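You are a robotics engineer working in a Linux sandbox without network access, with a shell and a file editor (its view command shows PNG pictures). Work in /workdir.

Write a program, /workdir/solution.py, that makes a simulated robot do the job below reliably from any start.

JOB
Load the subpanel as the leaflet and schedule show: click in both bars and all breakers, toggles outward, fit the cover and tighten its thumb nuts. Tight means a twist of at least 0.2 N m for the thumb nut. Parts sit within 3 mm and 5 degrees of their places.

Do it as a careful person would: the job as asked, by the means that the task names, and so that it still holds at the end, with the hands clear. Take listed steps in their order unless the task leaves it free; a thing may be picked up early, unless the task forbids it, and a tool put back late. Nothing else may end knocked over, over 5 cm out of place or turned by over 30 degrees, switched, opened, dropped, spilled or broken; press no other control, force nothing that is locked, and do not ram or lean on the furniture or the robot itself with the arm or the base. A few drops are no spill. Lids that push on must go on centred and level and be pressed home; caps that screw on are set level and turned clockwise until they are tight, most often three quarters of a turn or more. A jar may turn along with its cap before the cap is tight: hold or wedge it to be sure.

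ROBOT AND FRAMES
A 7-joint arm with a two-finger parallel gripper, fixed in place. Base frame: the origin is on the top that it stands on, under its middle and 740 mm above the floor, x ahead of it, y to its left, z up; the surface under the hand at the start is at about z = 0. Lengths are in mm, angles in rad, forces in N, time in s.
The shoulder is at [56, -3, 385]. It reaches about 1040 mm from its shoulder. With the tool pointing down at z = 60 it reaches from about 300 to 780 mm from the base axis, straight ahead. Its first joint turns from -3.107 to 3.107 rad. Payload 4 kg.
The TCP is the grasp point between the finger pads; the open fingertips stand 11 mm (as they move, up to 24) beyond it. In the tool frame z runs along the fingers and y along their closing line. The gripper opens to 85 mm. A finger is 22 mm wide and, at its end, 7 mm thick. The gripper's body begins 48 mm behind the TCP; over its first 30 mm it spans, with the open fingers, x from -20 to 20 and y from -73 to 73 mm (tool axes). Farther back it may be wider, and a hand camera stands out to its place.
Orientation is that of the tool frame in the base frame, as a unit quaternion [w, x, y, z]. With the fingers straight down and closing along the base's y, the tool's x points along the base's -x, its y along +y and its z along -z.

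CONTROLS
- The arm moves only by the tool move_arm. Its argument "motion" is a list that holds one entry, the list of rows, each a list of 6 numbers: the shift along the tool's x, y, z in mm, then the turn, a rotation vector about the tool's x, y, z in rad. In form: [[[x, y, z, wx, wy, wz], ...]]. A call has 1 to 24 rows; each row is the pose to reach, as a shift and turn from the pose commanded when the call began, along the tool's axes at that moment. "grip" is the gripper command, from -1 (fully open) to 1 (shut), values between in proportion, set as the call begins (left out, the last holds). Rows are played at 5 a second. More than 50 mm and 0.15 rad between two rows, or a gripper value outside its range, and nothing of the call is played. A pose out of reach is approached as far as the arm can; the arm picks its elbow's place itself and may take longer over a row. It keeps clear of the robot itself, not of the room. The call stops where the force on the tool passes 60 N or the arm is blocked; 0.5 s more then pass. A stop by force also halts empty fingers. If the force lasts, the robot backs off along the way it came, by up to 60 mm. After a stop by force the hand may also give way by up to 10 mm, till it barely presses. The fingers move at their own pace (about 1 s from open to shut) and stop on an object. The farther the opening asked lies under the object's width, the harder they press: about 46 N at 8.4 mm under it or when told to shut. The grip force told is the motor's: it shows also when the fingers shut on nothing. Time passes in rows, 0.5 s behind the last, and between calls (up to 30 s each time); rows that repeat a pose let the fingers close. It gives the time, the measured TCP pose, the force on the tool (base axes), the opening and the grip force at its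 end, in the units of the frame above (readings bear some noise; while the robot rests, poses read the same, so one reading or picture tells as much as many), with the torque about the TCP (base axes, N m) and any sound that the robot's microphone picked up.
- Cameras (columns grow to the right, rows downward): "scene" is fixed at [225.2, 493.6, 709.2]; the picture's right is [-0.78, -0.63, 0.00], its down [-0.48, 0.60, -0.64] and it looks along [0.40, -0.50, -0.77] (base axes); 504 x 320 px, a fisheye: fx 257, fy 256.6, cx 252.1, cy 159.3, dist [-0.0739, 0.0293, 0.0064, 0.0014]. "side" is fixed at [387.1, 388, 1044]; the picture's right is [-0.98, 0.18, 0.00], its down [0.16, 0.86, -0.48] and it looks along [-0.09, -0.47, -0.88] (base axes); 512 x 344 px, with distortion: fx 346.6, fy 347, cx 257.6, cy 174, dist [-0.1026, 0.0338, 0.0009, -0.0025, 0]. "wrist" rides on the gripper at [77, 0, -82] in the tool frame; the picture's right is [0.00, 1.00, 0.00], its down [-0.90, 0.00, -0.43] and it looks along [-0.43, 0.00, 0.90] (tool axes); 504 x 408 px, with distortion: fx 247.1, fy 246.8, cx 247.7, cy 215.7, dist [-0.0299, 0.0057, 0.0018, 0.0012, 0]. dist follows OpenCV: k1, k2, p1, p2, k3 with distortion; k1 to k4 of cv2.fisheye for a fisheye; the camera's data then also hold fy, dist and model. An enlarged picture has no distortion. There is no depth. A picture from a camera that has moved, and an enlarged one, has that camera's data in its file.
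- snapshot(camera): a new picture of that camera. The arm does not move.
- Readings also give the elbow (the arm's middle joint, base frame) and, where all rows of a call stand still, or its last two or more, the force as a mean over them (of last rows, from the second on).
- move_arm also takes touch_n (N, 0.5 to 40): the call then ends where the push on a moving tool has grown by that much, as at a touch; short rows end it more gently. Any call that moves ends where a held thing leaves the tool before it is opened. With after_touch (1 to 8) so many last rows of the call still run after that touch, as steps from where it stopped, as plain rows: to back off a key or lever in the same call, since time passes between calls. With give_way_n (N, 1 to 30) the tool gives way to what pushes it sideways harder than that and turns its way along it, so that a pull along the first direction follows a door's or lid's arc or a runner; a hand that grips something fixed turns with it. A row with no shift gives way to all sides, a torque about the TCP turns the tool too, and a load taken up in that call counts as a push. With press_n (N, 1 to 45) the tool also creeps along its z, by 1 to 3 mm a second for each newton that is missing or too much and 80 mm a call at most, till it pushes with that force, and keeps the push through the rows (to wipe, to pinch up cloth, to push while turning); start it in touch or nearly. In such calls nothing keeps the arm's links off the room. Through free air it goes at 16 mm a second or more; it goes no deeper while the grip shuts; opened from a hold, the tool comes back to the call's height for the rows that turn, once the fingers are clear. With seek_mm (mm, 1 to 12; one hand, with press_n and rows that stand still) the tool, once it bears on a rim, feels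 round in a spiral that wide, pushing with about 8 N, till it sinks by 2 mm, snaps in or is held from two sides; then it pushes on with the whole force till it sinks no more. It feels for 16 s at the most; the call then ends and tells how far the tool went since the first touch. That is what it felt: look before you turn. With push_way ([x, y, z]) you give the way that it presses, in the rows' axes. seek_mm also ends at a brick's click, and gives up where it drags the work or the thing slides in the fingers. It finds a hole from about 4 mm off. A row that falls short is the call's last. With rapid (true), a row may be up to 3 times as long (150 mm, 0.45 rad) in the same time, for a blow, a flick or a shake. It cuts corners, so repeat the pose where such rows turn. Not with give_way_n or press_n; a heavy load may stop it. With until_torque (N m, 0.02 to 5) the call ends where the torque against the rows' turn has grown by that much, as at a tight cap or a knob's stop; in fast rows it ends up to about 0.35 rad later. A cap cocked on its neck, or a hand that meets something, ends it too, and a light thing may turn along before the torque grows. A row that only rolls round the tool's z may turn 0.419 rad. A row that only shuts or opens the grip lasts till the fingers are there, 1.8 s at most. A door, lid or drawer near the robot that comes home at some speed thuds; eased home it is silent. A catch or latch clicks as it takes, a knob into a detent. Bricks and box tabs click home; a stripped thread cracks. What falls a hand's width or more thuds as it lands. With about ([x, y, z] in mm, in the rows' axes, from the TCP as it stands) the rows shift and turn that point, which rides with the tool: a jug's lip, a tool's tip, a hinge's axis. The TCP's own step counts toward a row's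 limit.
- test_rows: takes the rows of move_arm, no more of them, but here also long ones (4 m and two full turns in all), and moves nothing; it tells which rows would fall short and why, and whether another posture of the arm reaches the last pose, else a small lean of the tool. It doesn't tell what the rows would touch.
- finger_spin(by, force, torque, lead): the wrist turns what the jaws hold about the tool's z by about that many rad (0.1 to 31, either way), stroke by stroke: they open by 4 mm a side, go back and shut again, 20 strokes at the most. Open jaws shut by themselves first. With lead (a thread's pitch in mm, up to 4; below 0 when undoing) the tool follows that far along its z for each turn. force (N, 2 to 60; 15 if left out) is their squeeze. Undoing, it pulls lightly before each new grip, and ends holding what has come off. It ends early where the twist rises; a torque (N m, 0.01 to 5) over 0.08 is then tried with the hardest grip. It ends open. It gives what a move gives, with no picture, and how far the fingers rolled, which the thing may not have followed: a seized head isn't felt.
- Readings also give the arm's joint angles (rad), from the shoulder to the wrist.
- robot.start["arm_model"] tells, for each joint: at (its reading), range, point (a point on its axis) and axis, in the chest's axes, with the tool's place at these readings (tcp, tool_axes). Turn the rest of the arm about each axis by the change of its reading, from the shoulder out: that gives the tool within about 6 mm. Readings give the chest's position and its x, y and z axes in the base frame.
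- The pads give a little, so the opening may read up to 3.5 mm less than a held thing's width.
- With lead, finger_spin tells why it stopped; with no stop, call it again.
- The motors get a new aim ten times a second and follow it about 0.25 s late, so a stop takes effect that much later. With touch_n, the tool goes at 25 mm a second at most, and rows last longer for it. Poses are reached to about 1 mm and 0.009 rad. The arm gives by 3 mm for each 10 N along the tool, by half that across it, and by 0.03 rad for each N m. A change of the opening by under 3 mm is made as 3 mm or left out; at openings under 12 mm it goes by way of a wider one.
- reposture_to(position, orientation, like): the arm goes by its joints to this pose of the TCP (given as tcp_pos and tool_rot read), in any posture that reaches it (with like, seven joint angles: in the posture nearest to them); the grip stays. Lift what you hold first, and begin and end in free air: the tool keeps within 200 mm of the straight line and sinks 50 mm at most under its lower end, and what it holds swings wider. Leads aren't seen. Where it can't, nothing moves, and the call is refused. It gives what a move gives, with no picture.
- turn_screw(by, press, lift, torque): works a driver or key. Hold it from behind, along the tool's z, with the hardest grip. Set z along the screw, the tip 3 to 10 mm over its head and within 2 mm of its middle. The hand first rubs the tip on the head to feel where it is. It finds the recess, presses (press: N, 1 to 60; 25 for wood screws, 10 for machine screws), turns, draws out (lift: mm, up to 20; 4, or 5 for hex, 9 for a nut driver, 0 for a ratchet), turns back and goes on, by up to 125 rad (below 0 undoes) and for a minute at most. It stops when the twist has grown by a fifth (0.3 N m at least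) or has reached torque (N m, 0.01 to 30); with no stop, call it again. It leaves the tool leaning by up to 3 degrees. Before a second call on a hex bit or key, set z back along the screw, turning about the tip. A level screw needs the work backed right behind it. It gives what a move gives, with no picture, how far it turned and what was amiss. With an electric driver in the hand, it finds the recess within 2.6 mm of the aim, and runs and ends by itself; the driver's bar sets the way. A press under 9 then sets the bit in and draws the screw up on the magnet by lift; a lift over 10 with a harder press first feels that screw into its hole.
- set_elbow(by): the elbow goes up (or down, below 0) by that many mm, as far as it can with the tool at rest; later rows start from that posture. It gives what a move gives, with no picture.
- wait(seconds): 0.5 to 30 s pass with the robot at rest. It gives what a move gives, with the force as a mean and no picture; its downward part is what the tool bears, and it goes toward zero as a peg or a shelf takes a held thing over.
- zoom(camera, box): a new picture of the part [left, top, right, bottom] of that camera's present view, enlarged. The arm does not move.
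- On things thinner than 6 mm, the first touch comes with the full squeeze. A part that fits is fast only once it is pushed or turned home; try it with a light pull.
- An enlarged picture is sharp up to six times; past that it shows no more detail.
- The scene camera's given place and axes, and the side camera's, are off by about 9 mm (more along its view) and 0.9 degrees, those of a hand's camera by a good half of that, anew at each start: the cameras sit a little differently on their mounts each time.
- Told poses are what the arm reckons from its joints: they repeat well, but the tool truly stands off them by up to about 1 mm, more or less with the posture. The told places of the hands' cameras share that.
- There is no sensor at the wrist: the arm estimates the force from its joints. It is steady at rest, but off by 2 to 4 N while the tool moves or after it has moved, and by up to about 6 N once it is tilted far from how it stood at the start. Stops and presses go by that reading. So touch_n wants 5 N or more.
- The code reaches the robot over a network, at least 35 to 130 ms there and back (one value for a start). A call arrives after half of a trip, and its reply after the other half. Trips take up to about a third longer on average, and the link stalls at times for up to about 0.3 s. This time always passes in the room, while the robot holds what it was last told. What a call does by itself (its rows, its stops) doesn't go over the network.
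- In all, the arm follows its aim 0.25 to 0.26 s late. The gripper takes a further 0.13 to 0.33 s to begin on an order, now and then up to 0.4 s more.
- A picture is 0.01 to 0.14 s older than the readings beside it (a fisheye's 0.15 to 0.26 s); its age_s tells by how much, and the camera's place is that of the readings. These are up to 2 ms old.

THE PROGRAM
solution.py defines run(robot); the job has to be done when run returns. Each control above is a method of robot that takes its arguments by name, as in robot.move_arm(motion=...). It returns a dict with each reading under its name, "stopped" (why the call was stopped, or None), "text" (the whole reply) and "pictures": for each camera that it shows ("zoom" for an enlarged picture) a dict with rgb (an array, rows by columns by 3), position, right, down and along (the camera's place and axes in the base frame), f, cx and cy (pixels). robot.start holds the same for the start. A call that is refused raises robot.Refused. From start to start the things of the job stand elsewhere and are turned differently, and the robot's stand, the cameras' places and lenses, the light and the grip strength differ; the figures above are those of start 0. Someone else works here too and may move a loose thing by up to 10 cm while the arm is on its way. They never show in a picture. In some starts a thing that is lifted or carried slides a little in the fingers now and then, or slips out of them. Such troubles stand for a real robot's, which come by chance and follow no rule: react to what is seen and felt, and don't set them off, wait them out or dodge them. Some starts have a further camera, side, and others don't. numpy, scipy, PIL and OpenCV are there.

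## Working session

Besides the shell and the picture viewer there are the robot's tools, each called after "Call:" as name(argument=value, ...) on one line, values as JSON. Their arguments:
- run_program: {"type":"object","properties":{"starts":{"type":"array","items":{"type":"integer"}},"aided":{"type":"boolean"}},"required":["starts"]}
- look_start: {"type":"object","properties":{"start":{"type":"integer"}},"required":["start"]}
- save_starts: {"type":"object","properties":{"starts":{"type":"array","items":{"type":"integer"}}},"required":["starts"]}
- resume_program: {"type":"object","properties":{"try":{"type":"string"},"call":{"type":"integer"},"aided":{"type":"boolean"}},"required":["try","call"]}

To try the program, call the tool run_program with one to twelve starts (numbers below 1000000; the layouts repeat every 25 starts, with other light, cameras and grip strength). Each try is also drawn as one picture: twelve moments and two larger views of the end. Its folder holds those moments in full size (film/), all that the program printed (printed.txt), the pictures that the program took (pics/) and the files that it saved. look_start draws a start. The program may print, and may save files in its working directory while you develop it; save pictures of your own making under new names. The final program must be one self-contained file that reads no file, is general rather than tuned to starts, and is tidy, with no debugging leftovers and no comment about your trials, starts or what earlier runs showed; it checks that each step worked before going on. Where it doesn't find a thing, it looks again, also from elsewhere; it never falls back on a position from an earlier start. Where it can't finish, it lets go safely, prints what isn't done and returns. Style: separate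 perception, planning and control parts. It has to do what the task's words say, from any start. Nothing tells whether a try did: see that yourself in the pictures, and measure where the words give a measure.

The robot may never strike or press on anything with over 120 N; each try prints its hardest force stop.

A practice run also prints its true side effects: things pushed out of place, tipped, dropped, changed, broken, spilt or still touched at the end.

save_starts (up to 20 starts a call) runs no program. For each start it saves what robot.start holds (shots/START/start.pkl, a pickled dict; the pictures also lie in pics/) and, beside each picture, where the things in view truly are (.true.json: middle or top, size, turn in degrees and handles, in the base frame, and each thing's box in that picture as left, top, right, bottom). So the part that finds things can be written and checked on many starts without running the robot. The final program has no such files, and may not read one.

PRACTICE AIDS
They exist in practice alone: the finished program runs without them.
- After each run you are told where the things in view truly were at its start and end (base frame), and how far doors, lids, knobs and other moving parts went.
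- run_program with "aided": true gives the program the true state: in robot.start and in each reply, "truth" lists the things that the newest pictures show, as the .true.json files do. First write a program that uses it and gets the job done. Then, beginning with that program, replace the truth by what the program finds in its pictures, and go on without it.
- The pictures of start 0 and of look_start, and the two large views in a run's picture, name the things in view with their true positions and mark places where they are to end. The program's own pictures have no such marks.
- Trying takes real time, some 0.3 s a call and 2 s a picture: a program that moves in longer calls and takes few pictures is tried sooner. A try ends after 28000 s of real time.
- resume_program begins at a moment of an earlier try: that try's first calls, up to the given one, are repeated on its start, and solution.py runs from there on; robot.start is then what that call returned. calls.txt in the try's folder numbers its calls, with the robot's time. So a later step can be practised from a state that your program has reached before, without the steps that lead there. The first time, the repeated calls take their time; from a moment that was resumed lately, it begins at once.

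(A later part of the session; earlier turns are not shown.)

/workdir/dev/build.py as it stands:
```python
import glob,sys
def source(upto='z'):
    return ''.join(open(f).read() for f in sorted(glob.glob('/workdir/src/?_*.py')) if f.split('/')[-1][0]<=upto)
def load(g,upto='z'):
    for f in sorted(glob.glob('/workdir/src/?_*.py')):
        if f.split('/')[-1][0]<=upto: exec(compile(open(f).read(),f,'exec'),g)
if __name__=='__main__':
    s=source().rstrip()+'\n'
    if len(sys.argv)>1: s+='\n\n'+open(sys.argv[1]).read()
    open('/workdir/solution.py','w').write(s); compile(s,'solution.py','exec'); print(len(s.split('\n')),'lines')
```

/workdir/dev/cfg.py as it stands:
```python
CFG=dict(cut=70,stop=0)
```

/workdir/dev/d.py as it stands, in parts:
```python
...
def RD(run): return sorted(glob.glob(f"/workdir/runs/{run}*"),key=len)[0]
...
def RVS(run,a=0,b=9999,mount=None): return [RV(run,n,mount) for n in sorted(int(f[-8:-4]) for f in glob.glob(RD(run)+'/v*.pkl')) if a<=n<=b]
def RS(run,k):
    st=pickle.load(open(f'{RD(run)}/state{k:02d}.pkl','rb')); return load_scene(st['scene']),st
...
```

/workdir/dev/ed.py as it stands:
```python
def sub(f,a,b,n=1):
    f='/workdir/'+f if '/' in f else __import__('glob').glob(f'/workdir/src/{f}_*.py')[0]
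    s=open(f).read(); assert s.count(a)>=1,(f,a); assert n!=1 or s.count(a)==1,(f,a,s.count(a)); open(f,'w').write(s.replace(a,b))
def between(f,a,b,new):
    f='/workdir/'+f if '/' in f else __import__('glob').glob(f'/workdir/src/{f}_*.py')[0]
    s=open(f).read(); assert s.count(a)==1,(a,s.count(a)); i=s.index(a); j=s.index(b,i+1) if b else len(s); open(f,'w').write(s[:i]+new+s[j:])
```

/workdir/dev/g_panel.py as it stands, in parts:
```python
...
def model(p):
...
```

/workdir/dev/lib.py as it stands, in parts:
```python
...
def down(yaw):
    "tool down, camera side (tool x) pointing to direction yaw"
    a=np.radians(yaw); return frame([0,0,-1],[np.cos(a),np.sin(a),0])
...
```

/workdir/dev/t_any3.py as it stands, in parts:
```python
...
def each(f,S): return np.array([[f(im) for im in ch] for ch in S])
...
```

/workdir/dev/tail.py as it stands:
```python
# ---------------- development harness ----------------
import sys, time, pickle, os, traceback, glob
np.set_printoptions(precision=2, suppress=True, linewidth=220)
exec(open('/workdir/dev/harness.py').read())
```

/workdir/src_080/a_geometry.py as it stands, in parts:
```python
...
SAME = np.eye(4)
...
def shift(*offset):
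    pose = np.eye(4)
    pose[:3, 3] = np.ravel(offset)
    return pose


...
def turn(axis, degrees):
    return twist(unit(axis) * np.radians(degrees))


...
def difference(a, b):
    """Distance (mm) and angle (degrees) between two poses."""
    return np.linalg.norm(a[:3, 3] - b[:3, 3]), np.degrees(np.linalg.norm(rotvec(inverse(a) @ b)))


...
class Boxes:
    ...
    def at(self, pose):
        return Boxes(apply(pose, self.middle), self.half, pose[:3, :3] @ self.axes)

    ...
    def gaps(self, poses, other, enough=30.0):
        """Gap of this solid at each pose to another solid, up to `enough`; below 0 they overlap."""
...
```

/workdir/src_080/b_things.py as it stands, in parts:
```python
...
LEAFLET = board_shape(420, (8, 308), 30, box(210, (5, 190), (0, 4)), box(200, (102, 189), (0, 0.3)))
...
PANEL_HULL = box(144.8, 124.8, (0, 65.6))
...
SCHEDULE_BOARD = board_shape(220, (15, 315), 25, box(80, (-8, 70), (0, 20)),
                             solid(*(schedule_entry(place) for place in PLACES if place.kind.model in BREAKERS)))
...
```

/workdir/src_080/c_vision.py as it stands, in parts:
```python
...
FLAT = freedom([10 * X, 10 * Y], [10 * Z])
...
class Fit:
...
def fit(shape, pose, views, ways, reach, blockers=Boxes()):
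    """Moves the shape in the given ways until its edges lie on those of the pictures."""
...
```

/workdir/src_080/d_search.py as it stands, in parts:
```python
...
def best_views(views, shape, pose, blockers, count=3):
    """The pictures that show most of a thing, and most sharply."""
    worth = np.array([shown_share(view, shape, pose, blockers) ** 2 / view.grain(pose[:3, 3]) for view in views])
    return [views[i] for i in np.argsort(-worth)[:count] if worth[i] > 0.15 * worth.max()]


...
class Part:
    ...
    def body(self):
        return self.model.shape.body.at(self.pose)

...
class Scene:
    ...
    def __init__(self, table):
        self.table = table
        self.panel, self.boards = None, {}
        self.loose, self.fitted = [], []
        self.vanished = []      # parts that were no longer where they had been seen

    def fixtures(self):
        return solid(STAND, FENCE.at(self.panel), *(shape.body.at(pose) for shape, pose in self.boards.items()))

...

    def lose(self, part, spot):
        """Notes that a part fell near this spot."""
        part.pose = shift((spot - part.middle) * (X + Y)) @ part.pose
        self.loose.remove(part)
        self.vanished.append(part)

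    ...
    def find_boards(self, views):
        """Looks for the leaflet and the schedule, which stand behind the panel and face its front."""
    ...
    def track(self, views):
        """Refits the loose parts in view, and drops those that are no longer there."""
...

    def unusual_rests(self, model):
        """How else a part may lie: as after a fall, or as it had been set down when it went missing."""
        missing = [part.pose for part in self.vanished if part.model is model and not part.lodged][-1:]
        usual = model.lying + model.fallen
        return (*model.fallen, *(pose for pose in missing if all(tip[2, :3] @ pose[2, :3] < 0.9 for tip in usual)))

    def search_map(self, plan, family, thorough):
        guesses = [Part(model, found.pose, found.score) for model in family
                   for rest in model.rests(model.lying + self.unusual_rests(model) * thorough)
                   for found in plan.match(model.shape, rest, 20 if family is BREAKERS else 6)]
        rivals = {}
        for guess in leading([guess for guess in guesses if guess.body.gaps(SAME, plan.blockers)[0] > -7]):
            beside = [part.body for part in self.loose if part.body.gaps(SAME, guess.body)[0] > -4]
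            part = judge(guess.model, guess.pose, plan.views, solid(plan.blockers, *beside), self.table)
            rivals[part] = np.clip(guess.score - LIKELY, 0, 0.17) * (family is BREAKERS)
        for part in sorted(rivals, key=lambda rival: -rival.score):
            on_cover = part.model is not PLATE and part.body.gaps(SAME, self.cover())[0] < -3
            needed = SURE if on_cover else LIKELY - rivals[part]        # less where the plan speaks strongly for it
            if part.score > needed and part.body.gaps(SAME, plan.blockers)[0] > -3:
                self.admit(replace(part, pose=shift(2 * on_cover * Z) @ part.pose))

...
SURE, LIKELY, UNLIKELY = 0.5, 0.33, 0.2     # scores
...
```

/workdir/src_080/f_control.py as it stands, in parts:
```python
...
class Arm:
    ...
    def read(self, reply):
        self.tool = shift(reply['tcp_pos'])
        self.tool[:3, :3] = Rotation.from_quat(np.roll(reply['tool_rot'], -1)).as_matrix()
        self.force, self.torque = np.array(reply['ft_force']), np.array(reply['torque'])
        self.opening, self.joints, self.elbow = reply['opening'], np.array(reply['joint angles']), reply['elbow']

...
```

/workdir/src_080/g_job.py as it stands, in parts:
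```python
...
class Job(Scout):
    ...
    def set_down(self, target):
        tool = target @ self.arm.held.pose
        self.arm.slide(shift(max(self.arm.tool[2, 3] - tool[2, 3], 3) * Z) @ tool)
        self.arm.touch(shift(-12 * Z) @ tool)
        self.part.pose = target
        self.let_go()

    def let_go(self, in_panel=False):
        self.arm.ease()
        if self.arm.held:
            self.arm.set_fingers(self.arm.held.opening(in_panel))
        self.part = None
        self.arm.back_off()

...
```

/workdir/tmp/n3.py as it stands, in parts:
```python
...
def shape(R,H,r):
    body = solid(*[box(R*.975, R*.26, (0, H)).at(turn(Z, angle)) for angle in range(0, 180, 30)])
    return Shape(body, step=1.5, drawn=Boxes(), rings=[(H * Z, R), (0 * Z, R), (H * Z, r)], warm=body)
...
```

```bash
cd /workdir; cat > dev/boardtest.py <<'E'
import sys; sys.path.insert(0,'/workdir/dev')
from d import *
import os,re
cv2.setNumThreads(1)
RUNS=[f.split('/')[-2] for f in sorted(glob.glob('/workdir/runs/0[6-8]*/state00.pkl'))]
TRUE={0:(-360,270,-2),1:(-337,275,2),2:(-395,272,1),3:(-429,258,-5),4:(-367,256,0),5:(-400,267,-9),6:(-361,288,-2),7:(-385,272,1),8:(-378,266,0),9:(-356,260,-5),10:(-376,258,-7),11:(-366,215,-4),12:(-385,288,-6),13:(-383,266,-5),14:(-379,270,-3),15:(-348,295,5),16:(-357,262,-6),17:(-367,244,0),18:(-357,268,1),19:(-395,251,-1),20:(-357,295,-2),21:(-375,243,5),22:(-371,264,10),23:(-378,290,-2),24:(-377,323,-5)}
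def load(run):
    sc,st=RS(run,0); L=open(RD(run)+'/log.txt').read().split('\n')
    n1=[int(l.split()[0]) for l in L if 'measure_panel -> (True' in l][0]; n2=[int(l.split()[0]) for l in L if ' tour' in l][0]
    vs=[v for v in RVS(run,0,st['calls'],mount=st['mount']) if 'dist' in v.d]
    lay=int(run.split('start')[1].split('_')[0])%25; x,y,a=TRUE[lay]
    return sc,[v for v in vs if v.n<=n1],[v for v in vs if n1<v.n<=n2],vs,sc.panel@shift(x,y,0)@turn(Z,a)
E
cat > tmp/t.py <<'E'
exec(open('/workdir/dev/boardtest.py').read())
for run in RUNS[int(sys.argv[1])::2]:
    sc,first,extra,vs,true=load(run); out=run.ljust(16)+f'{len(first)}+{len(extra)} '
    leaf=sc.boards[LEAFLET]; sc.boards={}
    for V in (first,vs):
        b=sc.fixtures()+PANEL_HULL.at(sc.panel)
        f=fit(LEAFLET,leaf,best_views(V,LEAFLET,leaf,b,2),FLAT,8,b); out+=f'L {f.score:.2f} {f.seen:.1f} {f.weight:5.0f} '
        b=b+LEAFLET.body.at(leaf)
        f=fit(SCHEDULE_BOARD,true,best_views(V,SCHEDULE_BOARD,true,b,2),FLAT,8,b); out+=f'S {f.score:.2f} {f.seen:.1f} {f.weight:5.0f} d={difference(f.pose,true)[0]:.0f} | '
    print(out,flush=True)
E
(python tmp/t.py 0 > tmp/o0.txt & python tmp/t.py 1 > tmp/o1.txt; wait); sort tmp/o0.txt tmp/o1.txt
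```

```text
060_start452    8+0 L 0.55 1.3   746 S 0.59 0.7   902 d=1 | L 0.55 1.3   746 S 0.52 1.6  3078 d=1 | 
060_start453    8+0 L 0.61 1.3  1030 S 0.58 1.2  1672 d=1 | L 0.61 1.3  1030 S 0.52 1.7  2854 d=0 | 
060_start454    8+0 L 0.59 1.2   831 S 0.60 0.3   415 d=0 | L 0.59 1.2   831 S 0.50 1.7  2873 d=1 | 
060_start455    8+0 L 0.58 1.3   911 S 0.55 1.1  1280 d=2 | L 0.58 1.3   911 S 0.49 1.5  2473 d=1 | 
060_start456    8+0 L 0.62 1.3   970 S 0.60 0.8  1062 d=3 | L 0.62 1.3   970 S 0.60 1.5  3985 d=3 | 
060_start457    8+0 L 0.69 1.3  1270 S 0.69 1.1  2057 d=2 | L 0.69 1.3  1270 S 0.64 1.7  4723 d=1 | 
060_start458    8+0 L 0.66 1.2  1189 S 0.65 0.9  1421 d=2 | L 0.66 1.2  1189 S 0.64 1.6  4420 d=1 | 
060_start459    8+0 L 0.51 1.4   888 S 0.66 1.4  2621 d=1 | L 0.51 1.4   888 S 0.56 1.6  3505 d=1 | 
060_start460    8+0 L 0.65 1.3  1149 S 0.65 0.8  1269 d=1 | L 0.65 1.3  1149 S 0.64 1.6  5204 d=2 | 
060_start461    8+0 L 0.59 1.3  1046 S 0.61 1.4  2105 d=1 | L 0.59 1.3  1046 S 0.58 1.6  3459 d=1 | 
060_start462    8+0 L 0.56 1.3   882 S 0.60 0.9  1165 d=1 | L 0.56 1.3   882 S 0.59 1.4  3964 d=2 | 
060_start463    8+0 L 0.68 1.2  1096 S 0.70 0.6   978 d=2 | L 0.68 1.2  1096 S 0.62 1.6  4395 d=0 | 
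063_start464    8+0 L 0.69 1.3  1447 S 0.72 0.4   659 d=1 | L 0.69 1.3  1447 S 0.66 1.7  4645 d=1 | 
063_start465    8+0 L 0.63 1.2   988 S 0.64 0.4   570 d=1 | L 0.63 1.2   988 S 0.59 1.7  4824 d=0 | 
063_start466    8+0 L 0.66 1.2  1020 S 0.62 0.6   874 d=1 | L 0.66 1.2  1020 S 0.61 1.6  4699 d=1 | 
063_start467    8+0 L 0.60 1.1   787 S 0.61 0.7   908 d=2 | L 0.60 1.1   787 S 0.58 0.8  1826 d=0 | 
063_start468    8+0 L 0.59 1.2   837 S 0.67 0.4   627 d=2 | L 0.62 1.0   950 S 0.56 1.7  3907 d=2 | 
063_start469    8+0 L 0.56 1.4   844 S 0.55 1.2  1782 d=4 | L 0.56 1.4   844 S 0.57 1.6  3924 d=1 | 
063_start470    8+0 L 0.59 1.1   863 S 0.60 0.8  1081 d=2 | L 0.59 1.1   863 S 0.53 1.5  2991 d=1 | 
063_start471    8+0 L 0.61 1.3  1142 S 0.63 1.1  1641 d=2 | L 0.61 1.3  1142 S 0.58 1.5  3526 d=2 | 
063_start472    8+0 L 0.68 1.2  1041 S 0.62 0.7   905 d=2 | L 0.68 1.2  1041 S 0.64 1.7  4891 d=1 | 
063_start473    8+0 L 0.67 1.2  1214 S 0.72 0.5   860 d=1 | L 0.67 1.2  1214 S 0.63 1.2  2866 d=1 | 
063_start474    8+0 L 0.56 1.3   754 S 0.54 0.6   637 d=2 | L 0.56 1.3   754 S 0.53 1.7  3529 d=1 | 
063_start475    8+0 L 0.58 1.3   906 S 0.61 1.6  2967 d=0 | L 0.58 1.3   906 S 0.56 1.5  3097 d=1 | 
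071_start100021 8+0 L 0.59 1.3   892 S 0.58 1.0  1429 d=2 | L 0.59 1.3   892 S 0.61 1.7  5425 d=2 | 
071_start100032 8+0 L 0.66 1.3  1100 S 0.70 0.8  1656 d=2 | L 0.66 1.3  1100 S 0.59 1.7  4217 d=1 | 
071_start100035 8+0 L 0.71 1.3  1507 S 0.71 0.8  1386 d=2 | L 0.71 1.3  1507 S 0.61 1.6  4606 d=1 | 
071_start100046 8+0 L 0.62 1.3  1009 S 0.64 0.9  1429 d=3 | L 0.62 1.3  1009 S 0.56 1.6  3564 d=3 | 
071_start100048 8+0 L 0.69 1.1  1156 S 0.66 0.7  1168 d=2 | L 0.69 1.1  1156 S 0.68 1.7  6115 d=0 | 
071_start100057 8+0 L 0.50 1.3   589 S 0.50 0.7   648 d=1 | L 0.50 1.3   589 S 0.45 1.6  2159 d=2 | 
071_start100082 8+0 L 0.70 1.3  1389 S 0.69 0.6  1092 d=0 | L 0.70 1.3  1389 S 0.64 1.6  5344 d=1 | 
071_start100084 8+0 L 0.60 1.4  1159 S 0.62 1.5  2380 d=1 | L 0.60 1.4  1159 S 0.59 1.6  3815 d=1 | 
071_start100087 8+0 L 0.58 1.3   894 S 0.63 0.9  1424 d=3 | L 0.58 1.3   894 S 0.56 1.6  3381 d=1 | 
071_start100090 8+0 L 0.67 1.2  1058 S 0.67 0.8  1584 d=2 | L 0.67 1.2  1058 S 0.66 1.6  5419 d=1 | 
071_start100099 8+0 L 0.62 1.3  1010 S 0.65 0.7  1212 d=4 | L 0.62 1.3  1010 S 0.55 1.6  3998 d=1 | 
071_start468    8+0 L 0.60 1.2   859 S 0.65 0.4   583 d=1 | L 0.63 1.1  1014 S 0.63 1.7  4844 d=1 | 
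077_start476    8+0 L 0.53 1.3   719 S 0.55 1.4  1749 d=2 | L 0.53 1.3   719 S 0.50 1.6  2600 d=0 | 
077_start477    8+0 L 0.65 1.3  1062 S 0.66 0.9  1536 d=3 | L 0.65 1.3  1062 S 0.58 1.5  3081 d=0 | 
077_start478    8+0 L 0.64 1.3  1067 S 0.65 1.2  2039 d=2 | L 0.64 1.3  1067 S 0.56 1.7  3346 d=2 | 
077_start479    8+0 L 0.63 1.2   981 S 0.63 0.7   993 d=2 | L 0.63 1.2   981 S 0.59 1.6  4099 d=0 | 
077_start480    8+0 L 0.57 1.3   875 S 0.54 0.9   983 d=2 | L 0.57 1.3   875 S 0.55 1.5  3226 d=2 | 
077_start481    8+0 L 0.59 1.3   931 S 0.61 0.9  1295 d=2 | L 0.59 1.3   931 S 0.59 1.6  3920 d=2 | 
077_start482    8+0 L 0.57 1.1   855 S 0.60 0.7   933 d=1 | L 0.57 1.1   855 S 0.54 1.2  2162 d=1 | 
077_start483    8+0 L 0.52 1.3   748 S 0.51 1.0   993 d=1 | L 0.52 1.3   748 S 0.49 1.6  2300 d=1 | 
077_start484    8+0 L 0.60 1.4  1088 S 0.62 1.5  2457 d=1 | L 0.60 1.4  1088 S 0.60 1.7  4009 d=1 | 
077_start485    8+0 L 0.61 1.2  1017 S 0.64 0.9  1337 d=1 | L 0.61 1.2  1017 S 0.63 1.7  5161 d=0 | 
077_start486    8+0 L 0.57 1.4   861 S 0.62 1.4  2149 d=1 | L 0.57 1.4   861 S 0.58 1.6  3551 d=1 | 
077_start487    8+0 L 0.57 1.3   888 S 0.59 0.9  1302 d=3 | L 0.57 1.3   888 S 0.56 1.7  3786 d=1 | 
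079_start488    8+0 L 0.58 1.2   737 S 0.62 0.3   387 d=1 | L 0.58 1.2   737 S 0.54 1.6  3016 d=1 | 
079_start489    8+0 L 0.67 1.1  1152 S 0.66 0.7  1012 d=1 | L 0.67 1.1  1152 S 0.64 1.7  4640 d=1 | 
079_start490    8+0 L 0.62 1.2  1008 S 0.60 0.5   632 d=2 | L 0.62 1.2  1008 S 0.62 1.6  4917 d=1 | 
079_start491    8+0 L 0.70 1.2  1144 S 0.68 0.6   985 d=2 | L 0.70 1.2  1144 S 0.63 1.7  5224 d=0 | 
079_start492    8+0 L 0.52 1.3   702 S 0.57 1.0  1127 d=1 | L 0.52 1.3   702 S 0.53 1.7  3429 d=2 | 
079_start493    8+0 L 0.61 1.1   848 S 0.54 0.7   707 d=1 | L 0.61 1.1   848 S 0.57 1.7  4112 d=2 | 
079_start494    8+0 L 0.55 1.4   872 S 0.54 1.3  1641 d=3 | L 0.55 1.4   872 S 0.47 1.6  2126 d=1 | 
079_start495    8+0 L 0.54 1.3   844 S 0.65 1.1  1859 d=1 | L 0.54 1.3   844 S 0.56 1.5  3221 d=1 | 
079_start496    8+0 L 0.53 1.3   716 S 0.54 1.0  1063 d=2 | L 0.53 1.3   716 S 0.43 1.5  1670 d=3 | 
079_start497    8+0 L 0.58 1.1   809 S 0.66 0.9  1403 d=1 | L 0.58 1.1   809 S 0.57 1.6  3947 d=0 | 
079_start498    8+0 L 0.60 1.2   901 S 0.62 0.6   726 d=2 | L 0.60 1.2   901 S 0.58 1.2  2567 d=1 | 
079_start499    8+0 L 0.62 1.3   967 S 0.57 0.6   752 d=1 | L 0.62 1.3   967 S 0.61 1.6  4679 d=0 | 
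080_start500    8+0 L 0.65 1.3  1096 S 0.63 1.6  2775 d=3 | L 0.65 1.3  1096 S 0.52 1.5  2736 d=2 | 
080_start501    8+0 L 0.60 1.3   952 S 0.58 1.5  2436 d=2 | L 0.60 1.3   952 S 0.60 1.4  3562 d=1 | 
080_start502    8+0 L 0.59 1.3   857 S 0.59 0.7   804 d=2 | L 0.59 1.3   857 S 0.54 1.6  3449 d=2 | 
080_start503    8+0 L 0.62 1.3  1203 S 0.67 1.2  2216 d=1 | L 0.62 1.3  1203 S 0.56 1.7  3431 d=0 | 
080_start504    8+0 L 0.61 1.3  1098 S 0.67 0.9  1332 d=1 | L 0.61 1.3  1098 S 0.63 1.7  4744 d=1 | 
080_start505    8+0 L 0.55 1.3   875 S 0.62 0.9  1274 d=2 | L 0.55 1.3   875 S 0.58 1.6  4031 d=1 | 
080_start506    8+0 L 0.65 1.3  1095 S 0.61 0.8  1206 d=2 | L 0.65 1.3  1095 S 0.63 1.7  5054 d=1 | 
080_start507    8+0 L 0.63 1.3  1016 S 0.68 0.7  1333 d=2 | L 0.63 1.3  1016 S 0.59 1.2  2581 d=1 | 
080_start508    8+0 L 0.67 1.3  1211 S 0.66 0.9  1569 d=2 | L 0.67 1.3  1211 S 0.66 1.6  4308 d=0 | 
080_start509    8+0 L 0.56 1.4   844 S 0.58 1.5  2039 d=3 | L 0.56 1.4   844 S 0.57 1.6  3395 d=2 | 
080_start510    8+0 L 0.58 1.3   891 S 0.57 0.8  1001 d=2 | L 0.58 1.3   891 S 0.56 1.6  4023 d=1 | 
080_start511    8+0 L 0.61 1.3  1079 S 0.63 1.5  2365 d=1 | L 0.61 1.3  1079 S 0.57 1.6  3292 d=1 | 
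082_start520    8+0 L 0.64 1.3  1100 S 0.61 0.8  1137 d=2 | L 0.64 1.3  1100 S 0.56 1.6  3560 d=2 | 
```

```bash
cd /workdir; cat > tmp/t.py <<'E'
exec(open('/workdir/dev/boardtest.py').read())
def find(self, views, shape, report):
    blockers = self.fixtures() + PANEL_HULL.at(self.panel); fits=[]
    for x in range(-480, 481, 40):
        seen_in = best_views(views, shape, self.panel @ shift(x, 260, 0), blockers, 2)
        guesses = [self.panel @ shift(x + aside, y, 0) @ turn(Z, yaw) for aside in (-10, 10) for y in range(180, 341, 20) for yaw in YAWS]
        fits += [fit(shape, guess, seen_in, FLAT, WIN, blockers) for guess, gap in zip(guesses, shape.body.gaps(guesses, blockers)) if gap > 0]
    return sorted(fits,key=lambda f:-f.weight)
YAWS=(0,); WIN=15
for run in RUNS[int(sys.argv[1])::2][-int(sys.argv[2]):]:
    sc,first,extra,vs,true=load(run); out=run.ljust(16)
    leaf=sc.boards[LEAFLET]
    for V in (first,vs):
        sc.boards={LEAFLET:leaf}; t=time.time()
        fs=find(sc,V,SCHEDULE_BOARD,None); good=[f for f in fs if difference(f.pose,true)[0]<8]; bad=[f for f in fs if difference(f.pose,true)[0]>=8]
        out+=f'n={len(fs)} good={len(good)} w={good[0].weight if good else 0:5.0f} bad={bad[0].weight:5.0f} {bad[0].score:.2f} d={difference(bad[0].pose,true)[0]:3.0f} t={time.time()-t:.0f} | '
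    print(out,flush=True)
E
(python tmp/t.py 0 12 > tmp/o0.txt & python tmp/t.py 1 12 > tmp/o1.txt; wait); sort tmp/o0.txt tmp/o1.txt
```

```text
079_start489    n=187 good=4 w= 1112 bad=  523 0.47 d= 11 t=24 | n=187 good=4 w= 4649 bad= 2645 0.50 d= 12 t=22 | 
079_start490    n=182 good=4 w=  630 bad=  402 0.49 d= 13 t=20 | n=182 good=2 w= 4750 bad= 2383 0.44 d= 21 t=22 | 
079_start491    n=183 good=2 w=  755 bad=  304 0.40 d= 10 t=19 | n=183 good=1 w= 5227 bad= 3379 0.50 d= 11 t=24 | 
079_start492    n=183 good=3 w= 1130 bad=  498 0.42 d= 12 t=20 | n=183 good=3 w= 3442 bad= 1586 0.40 d= 12 t=25 | 
079_start493    n=183 good=4 w=  716 bad=  266 0.38 d= 11 t=21 | n=183 good=4 w= 4129 bad= 1915 0.42 d= 12 t=25 | 
079_start494    n=183 good=4 w= 1637 bad=  780 0.40 d=  8 t=22 | n=183 good=4 w= 2382 bad=  879 0.37 d= 10 t=23 | 
079_start495    n=181 good=3 w= 1777 bad=  928 0.48 d= 12 t=22 | n=181 good=1 w= 3192 bad= 1870 0.48 d= 11 t=23 | 
079_start496    n=183 good=4 w= 1065 bad=   92 0.32 d= 26 t=21 | n=183 good=4 w= 1646 bad=  -31 0.21 d=758 t=25 | 
079_start497    n=185 good=4 w= 1407 bad=  719 0.49 d= 13 t=21 | n=185 good=1 w= 3728 bad= 2028 0.44 d= 10 t=26 | 
079_start498    n=181 good=4 w=  727 bad=  349 0.44 d= 12 t=20 | n=181 good=4 w= 2573 bad= 1222 0.44 d= 12 t=22 | 
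079_start499    n=205 good=3 w=  752 bad=  418 0.43 d= 12 t=25 | n=205 good=2 w= 4679 bad= 2548 0.46 d= 10 t=28 | 
080_start500    n=179 good=4 w= 2796 bad=  675 0.37 d= 22 t=19 | n=179 good=4 w= 2761 bad=  743 0.40 d= 10 t=23 | 
080_start501    n=196 good=4 w= 2440 bad=  376 0.37 d=107 t=25 | n=196 good=2 w= 3553 bad= 1372 0.41 d= 22 t=27 | 
080_start502    n=184 good=4 w=  812 bad=  490 0.46 d= 12 t=21 | n=184 good=3 w= 3472 bad= 1701 0.41 d= 12 t=26 | 
080_start503    n=183 good=4 w= 2213 bad= 1364 0.53 d= 12 t=24 | n=183 good=5 w= 3667 bad= 1535 0.45 d= 12 t=26 | 
080_start504    n=183 good=5 w= 1337 bad=  591 0.52 d= 12 t=20 | n=183 good=2 w= 4736 bad= 2882 0.49 d= 10 t=27 | 
080_start505    n=182 good=3 w= 1278 bad=  736 0.49 d= 13 t=21 | n=182 good=2 w= 4019 bad= 2229 0.45 d= 11 t=26 | 
080_start506    n=186 good=4 w= 1204 bad=  296 0.38 d= 19 t=23 | n=186 good=4 w= 5076 bad= 1972 0.41 d= 24 t=23 | 
080_start507    n=185 good=4 w= 1082 bad=  567 0.48 d= 10 t=21 | n=185 good=2 w= 2595 bad= 1523 0.47 d= 11 t=22 | 
080_start508    n=183 good=4 w= 1568 bad=  963 0.50 d= 11 t=20 | n=183 good=3 w= 4335 bad= 2639 0.52 d= 11 t=25 | 
080_start509    n=183 good=2 w= 2049 bad= 1016 0.43 d= 11 t=22 | n=183 good=3 w= 3384 bad= 2006 0.45 d= 12 t=26 | 
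080_start510    n=183 good=3 w= 1004 bad=  519 0.43 d= 11 t=20 | n=183 good=1 w= 4014 bad= 2000 0.42 d= 10 t=24 | 
080_start511    n=184 good=4 w= 2073 bad= 1206 0.48 d= 13 t=18 | n=184 good=3 w= 4554 bad= 2189 0.44 d= 11 t=16 | 
082_start520    n=182 good=3 w= 1134 bad=  623 0.47 d= 11 t=21 | n=182 good=3 w= 4038 bad= 2884 0.50 d= 12 t=24 | 
```

```bash
cd /workdir; cat > tmp/e.py <<'E'
exec(open('/workdir/dev/ed.py').read())
between('d','    def find_boards(self, views):','    def track(self, views):','''    def find_boards(self, views):
        """Looks for the leaflet and the schedule, which stand behind the panel and face its front; for one that
        is known, only near where it was. Their fields repeat, so the fit begins at many places."""
        behind = [self.panel @ shift(x, y, 0) for x in range(-480, 481, 20) for y in range(180, 341, 20)]
        near = [shift(x, y, 0) for x, y in itertools.product((-12, 0, 12), repeat=2)]
        for shape in (LEAFLET, SCHEDULE_BOARD):
            guesses = self.boards.pop(shape) @ np.array(near) if shape in self.boards else behind
            blockers = self.fixtures() + PANEL_HULL.at(self.panel)
            fits = [fit(shape, guess, best_views(views, shape, guess, blockers, 2), FLAT, 15, blockers)
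                    for guess, gap in zip(guesses, shape.body.gaps(guesses, blockers)) if gap > 0]
            found = max(fits, key=lambda each: each.weight, default=Fit(SAME))
            if found.score > 0.38 and found.weight > 300:
                self.boards[shape] = found.pose

''')
E
cat dev/ed.py; python tmp/e.py; grep -n "def find_boards" -A18 src/d_search.py | head -24
cat > tmp/t.py <<'E'
exec(open('/workdir/dev/boardtest.py').read())
sel=[r for r in RUNS if r[:3] in('079','080','082') or r in ('071_start100090','063_start472','077_start487','060_start454','063_start465')]
for run in sel[int(sys.argv[1])::2]:
    sc,first,extra,vs,true=load(run); out=run.ljust(16); leaf=sc.boards[LEAFLET]; sc.boards={}
    for V in (first,vs):
        t=time.time(); sc.find_boards(V)
        for k,p in ((LEAFLET,leaf),(SCHEDULE_BOARD,true)): out+=('%3.0f %3.1f  '%difference(sc.boards[k],p) if k in sc.boards else 'NONE  ')
        out+=f't={time.time()-t:.0f} | '
    print(out,flush=True)
E
(timeout 560 python tmp/t.py 0 > tmp/o0.txt & timeout 560 python tmp/t.py 1 > tmp/o1.txt; wait); sort tmp/o0.txt tmp/o1.txt
```

```text
def sub(f,a,b,n=1):
    f='/workdir/'+f if '/' in f else __import__('glob').glob(f'/workdir/src/{f}_*.py')[0]
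    s=open(f).read(); assert s.count(a)>=1,(f,a); assert n!=1 or s.count(a)==1,(f,a,s.count(a)); open(f,'w').write(s.replace(a,b))
def between(f,a,b,new):
    f='/workdir/'+f if '/' in f else __import__('glob').glob(f'/workdir/src/{f}_*.py')[0]
    s=open(f).read(); assert s.count(a)==1,(a,s.count(a)); i=s.index(a); j=s.index(b,i+1) if b else len(s); open(f,'w').write(s[:i]+new+s[j:])
389:    def find_boards(self, views):
390-        """Looks for the leaflet and the schedule, which stand behind the panel and face its front; for one that
391-        is known, only near where it was. Their fields repeat, so the fit begins at many places."""
392-        behind = [self.panel @ shift(x, y, 0) for x in range(-480, 481, 20) for y in range(180, 341, 20)]
393-        near = [shift(x, y, 0) for x, y in itertools.product((-12, 0, 12), repeat=2)]
394-        for shape in (LEAFLET, SCHEDULE_BOARD):
395-            guesses = self.boards.pop(shape) @ np.array(near) if shape in self.boards else behind
396-            blockers = self.fixtures() + PANEL_HULL.at(self.panel)
397-            fits = [fit(shape, guess, best_views(views, shape, guess, blockers, 2), FLAT, 15, blockers)
398-                    for guess, gap in zip(guesses, shape.body.gaps(guesses, blockers)) if gap > 0]
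399-            found = max(fits, key=lambda each: each.weight, default=Fit(SAME))
400-            if found.score > 0.38 and found.weight > 300:
401-                self.boards[shape] = found.pose
402-
403-    def track(self, views):
404-        """Refits the loose parts in view, and drops those that are no longer there."""
405-        for part in self.loose:
406-            blockers = self.solids(without=part)
407-            if max(shown_share(view, part.model.shape, part.pose, blockers) for view in views) > 0.75:
060_start454      1 0.1    0 0.4  t=55 |   1 0.1    1 0.3  t=3 | 
063_start465      0 0.0    1 1.4  t=57 |   0 0.0    0 0.3  t=2 | 
063_start472      0 0.1    2 0.3  t=60 |   1 0.2    2 0.2  t=2 | 
071_start100090   0 0.0    2 0.1  t=58 |   0 0.0    1 0.2  t=2 | 
077_start487      0 0.0    3 0.4  t=60 |   0 0.0    1 0.0  t=2 | 
079_start488      0 0.0    1 0.6  t=55 |   0 0.1    1 0.7  t=2 | 
079_start489      0 0.1    1 0.2  t=57 |   0 0.1    0 0.4  t=2 | 
079_start490      0 0.0    2 1.5  t=58 |   0 0.0    1 0.2  t=2 | 
079_start491      0 0.0    3 0.2  t=61 |   0 0.0    0 0.3  t=2 | 
079_start492      0 0.1    1 0.0  t=59 |   0 0.1    2 0.4  t=2 | 
079_start493      0 0.0    2 0.6  t=59 |   0 0.0    2 0.2  t=2 | 
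079_start494      0 0.0    3 0.7  t=63 |   0 0.0    1 0.8  t=2 | 
079_start495      0 0.2    1 0.5  t=62 |   0 0.1    1 0.6  t=2 | 
079_start496      0 0.0    2 2.4  t=60 |   0 0.0    3 2.1  t=2 | 
079_start497      0 0.0    1 0.2  t=59 |   0 0.0    0 0.3  t=3 | 
079_start498      1 0.1    2 0.3  t=58 |   0 0.0    1 0.2  t=2 | 
080_start500      0 0.0    3 0.3  t=57 |   0 0.0    2 0.8  t=2 | 
```

```bash
cd /workdir; cat > tmp/e.py <<'E'
exec(open('/workdir/dev/ed.py').read())
between('d','    def find_boards(self, views):','    def track(self, views):','''    def find_boards(self, views):
        """Looks for the leaflet and the schedule, which stand behind the panel and face its front; for one that
        is known, only near where it was. The schedule's fields repeat, so its fit begins at closer steps."""
        for shape, step in ((LEAFLET, 30), (SCHEDULE_BOARD, 20)):
            guesses = [self.panel @ shift(x, y, 0) for x in range(-480, 481, step) for y in range(180, 341, step)]
            if (known := self.boards.pop(shape, None)) is not None:
                guesses = [known @ shift(x, y, 0) for x, y in itertools.product((-12, 0, 12), repeat=2)]
            blockers = self.fixtures() + PANEL_HULL.at(self.panel)
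            fits = [fit(shape, guess, best_views(views, shape, guess, blockers, 2), FLAT, 0.75 * step, blockers)
                    for guess, gap in zip(guesses, shape.body.gaps(guesses, blockers)) if gap > 0]
            found = max(fits, key=lambda each: each.weight, default=Fit(SAME))
            if found.score > 0.38 and found.weight > 300:
                self.boards[shape] = found.pose

''')
sub('d','''        self.vanished = []      # parts that were no longer where they had been seen
''','''        self.vanished = []      # parts that were no longer where they had been seen
        self.parked = {}        # how a part of each model was last set down
''')
sub('d','''    def lose(self, part, spot):''','''    def park(self, part, pose):
        """Notes that a part has been set down. It has been in hand, so there is no doubt that it exists."""
        part.pose, part.score = pose, max(part.score, SURE + 0.1)
        self.parked[part.model] = pose

    def lose(self, part, spot):''')
between('d','    def unusual_rests(self, model):','    def search_map(','''    def unusual_rests(self, model):
        """How else a part may lie: as after a fall, or as one was set down that is no longer known to lie so."""
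        parked = self.parked.get(model, SAME)
        tips = [*model.lying, *model.fallen, *(part.pose for part in self.loose if part.model is model)]
        return model.fallen + (parked,) * all(tip[2, :3] @ parked[2, :3] < 0.9 for tip in tips)

''')
sub('g','''        self.part.pose = target
        self.let_go()''','''        self.scene.park(self.part, target)
        self.let_go()''')
E
python tmp/e.py
cat > tmp/t.py <<'E'
exec(open('/workdir/dev/boardtest.py').read())
sel=[r for r in RUNS if r[:3] in('080','082') or r in ('071_start100090','063_start472','077_start487','077_start484','079_start488','079_start489','079_start490','079_start495','079_start496','079_start499','071_start100057')][::-1]
for run in sel[int(sys.argv[1])::2]:
    sc,first,extra,vs,true=load(run); out=run.ljust(16); leaf=sc.boards[LEAFLET]; sc.boards={}
    for V in (first,vs):
        t=time.time(); sc.find_boards(V)
        for k,p in ((LEAFLET,leaf),(SCHEDULE_BOARD,true)): out+=('%3.0f %3.1f  '%difference(sc.boards[k],p) if k in sc.boards else 'NONE  ')
        out+=f't={time.time()-t:.0f} | '
    print(out,flush=True)
E
(timeout 570 python tmp/t.py 0 > tmp/o0.txt & timeout 570 python tmp/t.py 1 > tmp/o1.txt; wait); sort tmp/o0.txt tmp/o1.txt
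```

```text
063_start472      0 0.1    2 0.3  t=32 |   0 0.2    2 0.2  t=1 | 
071_start100057   0 0.0    1 0.1  t=37 |   0 0.0    2 0.1  t=2 | 
071_start100090   0 0.0    2 0.1  t=37 |   0 0.0    1 0.2  t=3 | 
077_start484      0 0.1    1 0.4  t=41 |   0 0.1    1 0.6  t=2 | 
077_start487      0 0.0    3 0.4  t=39 |   0 0.0    1 0.0  t=2 | 
079_start488      0 0.1    1 0.6  t=34 |   0 0.1    1 0.7  t=2 | 
079_start489      0 0.1    1 0.2  t=38 |   0 0.1    0 0.4  t=3 | 
079_start490      0 0.0    2 1.5  t=37 |   0 0.0    1 0.2  t=2 | 
079_start495      0 0.2    1 0.5  t=39 |   0 0.2    1 0.6  t=3 | 
079_start496      0 0.0    2 2.4  t=39 |   0 0.0    3 2.1  t=2 | 
079_start499      0 0.0    1 0.3  t=44 |   0 0.0    0 0.4  t=2 | 
080_start500      0 0.0    3 0.3  t=36 |   0 0.0    2 0.8  t=2 | 
080_start501      0 0.0    2 0.0  t=42 |   0 0.0    1 0.1  t=2 | 
080_start502      0 0.0    2 0.5  t=38 |   0 0.0    2 0.5  t=2 | 
080_start503      1 0.0    1 0.5  t=43 |   1 0.0    1 0.3  t=2 | 
080_start504      1 0.0    1 0.1  t=37 |   1 0.0    1 0.3  t=2 | 
080_start505      0 0.0    2 0.5  t=40 |   0 0.0    1 0.5  t=2 | 
080_start506      0 0.0    2 1.1  t=40 |   0 0.0    1 1.1  t=3 | 
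080_start507      0 0.0    2 0.3  t=40 |   0 0.0    1 0.3  t=2 | 
080_start508      0 0.0    2 0.4  t=40 |   0 0.0    0 0.1  t=2 | 
080_start509      0 0.0    3 0.5  t=41 |   0 0.0    2 0.4  t=2 | 
080_start510      0 0.0    1 0.2  t=40 |   0 0.0    1 0.1  t=3 | 
080_start511      2 0.4    1 0.3  t=37 |   2 0.4    0 0.2  t=2 | 
082_start520      0 0.0    2 0.5  t=42 |   0 0.0    1 0.5  t=2 | 
```

```bash
cd /workdir; cat > tmp/e.py <<'E'
exec(open('/workdir/dev/ed.py').read())
sub('d','if found.score > 0.38 and found.weight > 300:','if found.weight > 300:')
E
python tmp/e.py; echo "CFG=dict(cut=70,stop=2)" > dev/cfg.py; python dev/build.py dev/tail.py
```

```text
2538 lines
```

Call:
run_program(starts=[520])

```text
start 520: the program ran to its end; ended at 376 s after 164 calls; force stops 0; side effects: none; picture: runs/083_start520/film.png
truly, at the start (base frame, mm): subpanel middle [289.0, 141.0, 42.0], turned -89.0 degrees; panel cover middle [291.0, -202.0, 9.0], turned -75.0 degrees; neutral bar middle [477.0, -42.0, 9.0], turned -1.0 degrees; ground bar middle [546.0, -127.0, 7.0], turned 173.0 degrees; dryer breaker middle [368.0, 394.0, 25.0], turned -37.0 degrees; fifteen amp breaker middle [206.0, 661.0, 12.0], turned 15.0 degrees; ground fault breaker middle [495.0, 456.0, 12.0], turned -109.0 degrees; fifteen amp breaker middle [242.0, 608.0, 12.0], turned -131.0 degrees; fifteen amp breaker middle [121.0, 350.0, 12.0], turned -96.0 degrees; ground fault breaker middle [484.0, 119.0, 12.0], turned 134.0 degrees; twenty amp breaker middle [267.0, 471.0, 12.0], turned 104.0 degrees; arc fault breaker middle [158.0, 475.0, 12.0], turned -69.0 degrees; twenty amp breaker middle [499.0, 622.0, 12.0], turned 84.0 degrees; range breaker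 middle [370.0, 553.0, 34.0], turned -81.0 degrees; arc fault breaker middle [233.0, 353.0, 12.0], turned 56.0 degrees; twenty amp breaker middle [372.0, 673.0, 12.0], turned -118.0 degrees
truly, at the end (base frame, mm): subpanel middle [289.0, 141.0, 42.0], turned -89.0 degrees; panel cover middle [291.0, -202.0, 9.0], turned -75.0 degrees; neutral bar middle [286.0, 254.0, 47.0], turned 92.0 degrees; ground bar middle [291.0, 28.0, 47.0], turned -89.0 degrees; dryer breaker middle [368.0, 394.0, 25.0], turned -37.0 degrees; fifteen amp breaker middle [206.0, 661.0, 12.0], turned 15.0 degrees; ground fault breaker middle [495.0, 456.0, 12.0], turned -109.0 degrees; fifteen amp breaker middle [242.0, 608.0, 12.0], turned -131.0 degrees; fifteen amp breaker middle [121.0, 350.0, 12.0], turned -96.0 degrees; ground fault breaker middle [484.0, 119.0, 12.0], turned 134.0 degrees; twenty amp breaker middle [267.0, 471.0, 12.0], turned 104.0 degrees; arc fault breaker middle [158.0, 475.0, 12.0], turned -69.0 degrees; twenty amp breaker middle [499.0, 622.0, 12.0], turned 84.0 degrees; range breaker middle [370.0, 553.0, 34.0], turned -81.0 degrees; arc fault breaker middle [233.0, 353.0, 12.0], turned 56.0 degrees; twenty amp breaker middle [372.0, 673.0, 12.0], turned -118.0 degrees
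Stopped: dev stop. Not done: dryer breaker (left column, place 1); 15 
step 2 t=376 real=328
```

```bash
cd /workdir; grep -v '   \. \|pic \|sight\|cal \|fit ' runs/083_start520/log.txt | cut -c1-130 | sed -n '3,4p;17,70p'
```

```text
  76    206 search -> 17 cpu=9.5
  76    206 survey -> 2 boards
<15 A brea [243 608  12] -y s=0.35 g=1.5 mis=0.28/1.38>
<neutral b [477 -43   9] +z s=0.53 g=1.5 scr=1.3>
<ground ba [ 545 -129    7] -x s=0.56 g=1.5 scr=0.0>
<thumb nut [ 668 -119    8] +z s=0.66 g=1.4>
<thumb nut [ 496 -147    8] +z s=0.65 g=1.4> cpu=88.9
  76    206 fill ===== 0 neutral bar left holder
  76    206 inspect <neutral b [477 -43   9] +z s=0.53 g=1.5 scr=1.3>
  80    224 track -> gone  cpu=0.1
  80    224 search -> 17 cpu=7.0
  80    224 inspect -> <neutral b [477 -42   9] +z s=0.72 g=0.4 scr=1.9> cpu=7.2
  80    224 pick_up <neutral b [477 -42   9] +z s=0.72 g=0.4 scr=1.9>
  88    243 pick_up -> w=14 tilt=0 cpu=2.4
  90    248    in_hand s=0.75 seen=0.74 w=384 [ 0.2 -0.6 -0.5  0.   0.  -0. ] 
  90    248 carry -> place=True tilt=0 cpu=1.2
  90    248 install 
  98    259 let_go snaps=1 pops=0
 101    262 fill ===== 1 ground bar right holder
 101    262 inspect <ground ba [ 546 -128    7] -x s=0.76 g=1.2 scr=0.0>
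 104    266 track -> gone  cpu=0.2
 104    266 search -> 16 cpu=6.3
 106    276 track -> gone  cpu=0.1
 108    277 track -> gone  cpu=0.1
 108    277 inspect -> <ground ba [ 545 -127    7] +x s=0.63 g=0.2 scr=0.1> cpu=7.1
 108    277 pick_up <ground ba [ 545 -127    7] +x s=0.63 g=0.2 scr=0.1>
 123    306 pick_up -> w=18 tilt=60 cpu=2.1
 126    315    in_hand s=0.65 seen=0.69 w=150 [-0.5 -0.5  0.8  0.2 -0.  -0. ] 
 126    315 carry -> place=False tilt=30 cpu=2.2
 126    315 set_down 
 128    320 let_go snaps=1 pops=0
 130    322 inspect <ground ba [  1 473  45] +y s=0.63 g=0.2 scr=0.1>
 133    325 track -> gone  cpu=0.3
 133    325 search -> 16 cpu=1.2
 135    330 track -> gone  cpu=0.0
 135    330 inspect -> <ground ba [  4 471  45] +y s=0.78 g=0.2 scr=1.0> cpu=1.8
 135    330 pick_up <ground ba [  4 471  45] +y s=0.78 g=0.2 scr=1.0>
 146    349 pick_up -> w=14 tilt=60 cpu=2.2
 151    360    in_hand s=0.71 seen=0.46 w=184 [ 0.9  0.1 -0.3 -0.   0.  -0.1] 
 151    360 carry -> place=True tilt=30 cpu=0.7
 151    360 install 
 159    370 let_go snaps=2 pops=0
 163    374 SETBACK dev stop
 163    374 PRINT Stopped: dev stop. Not done: dryer breaker (left column, place 1); 15 A breaker (left column, place 2); ground f
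 164    376 PRINT step 2 t=376 real=328
```

```bash
cd /workdir; echo "CFG=dict(cut=70)" > dev/cfg.py; rm -rf src_084; cp -r src src_084; df -h /workdir | tail -1
```

```text
/dev/vda        252G   12G   70G  15% /
```

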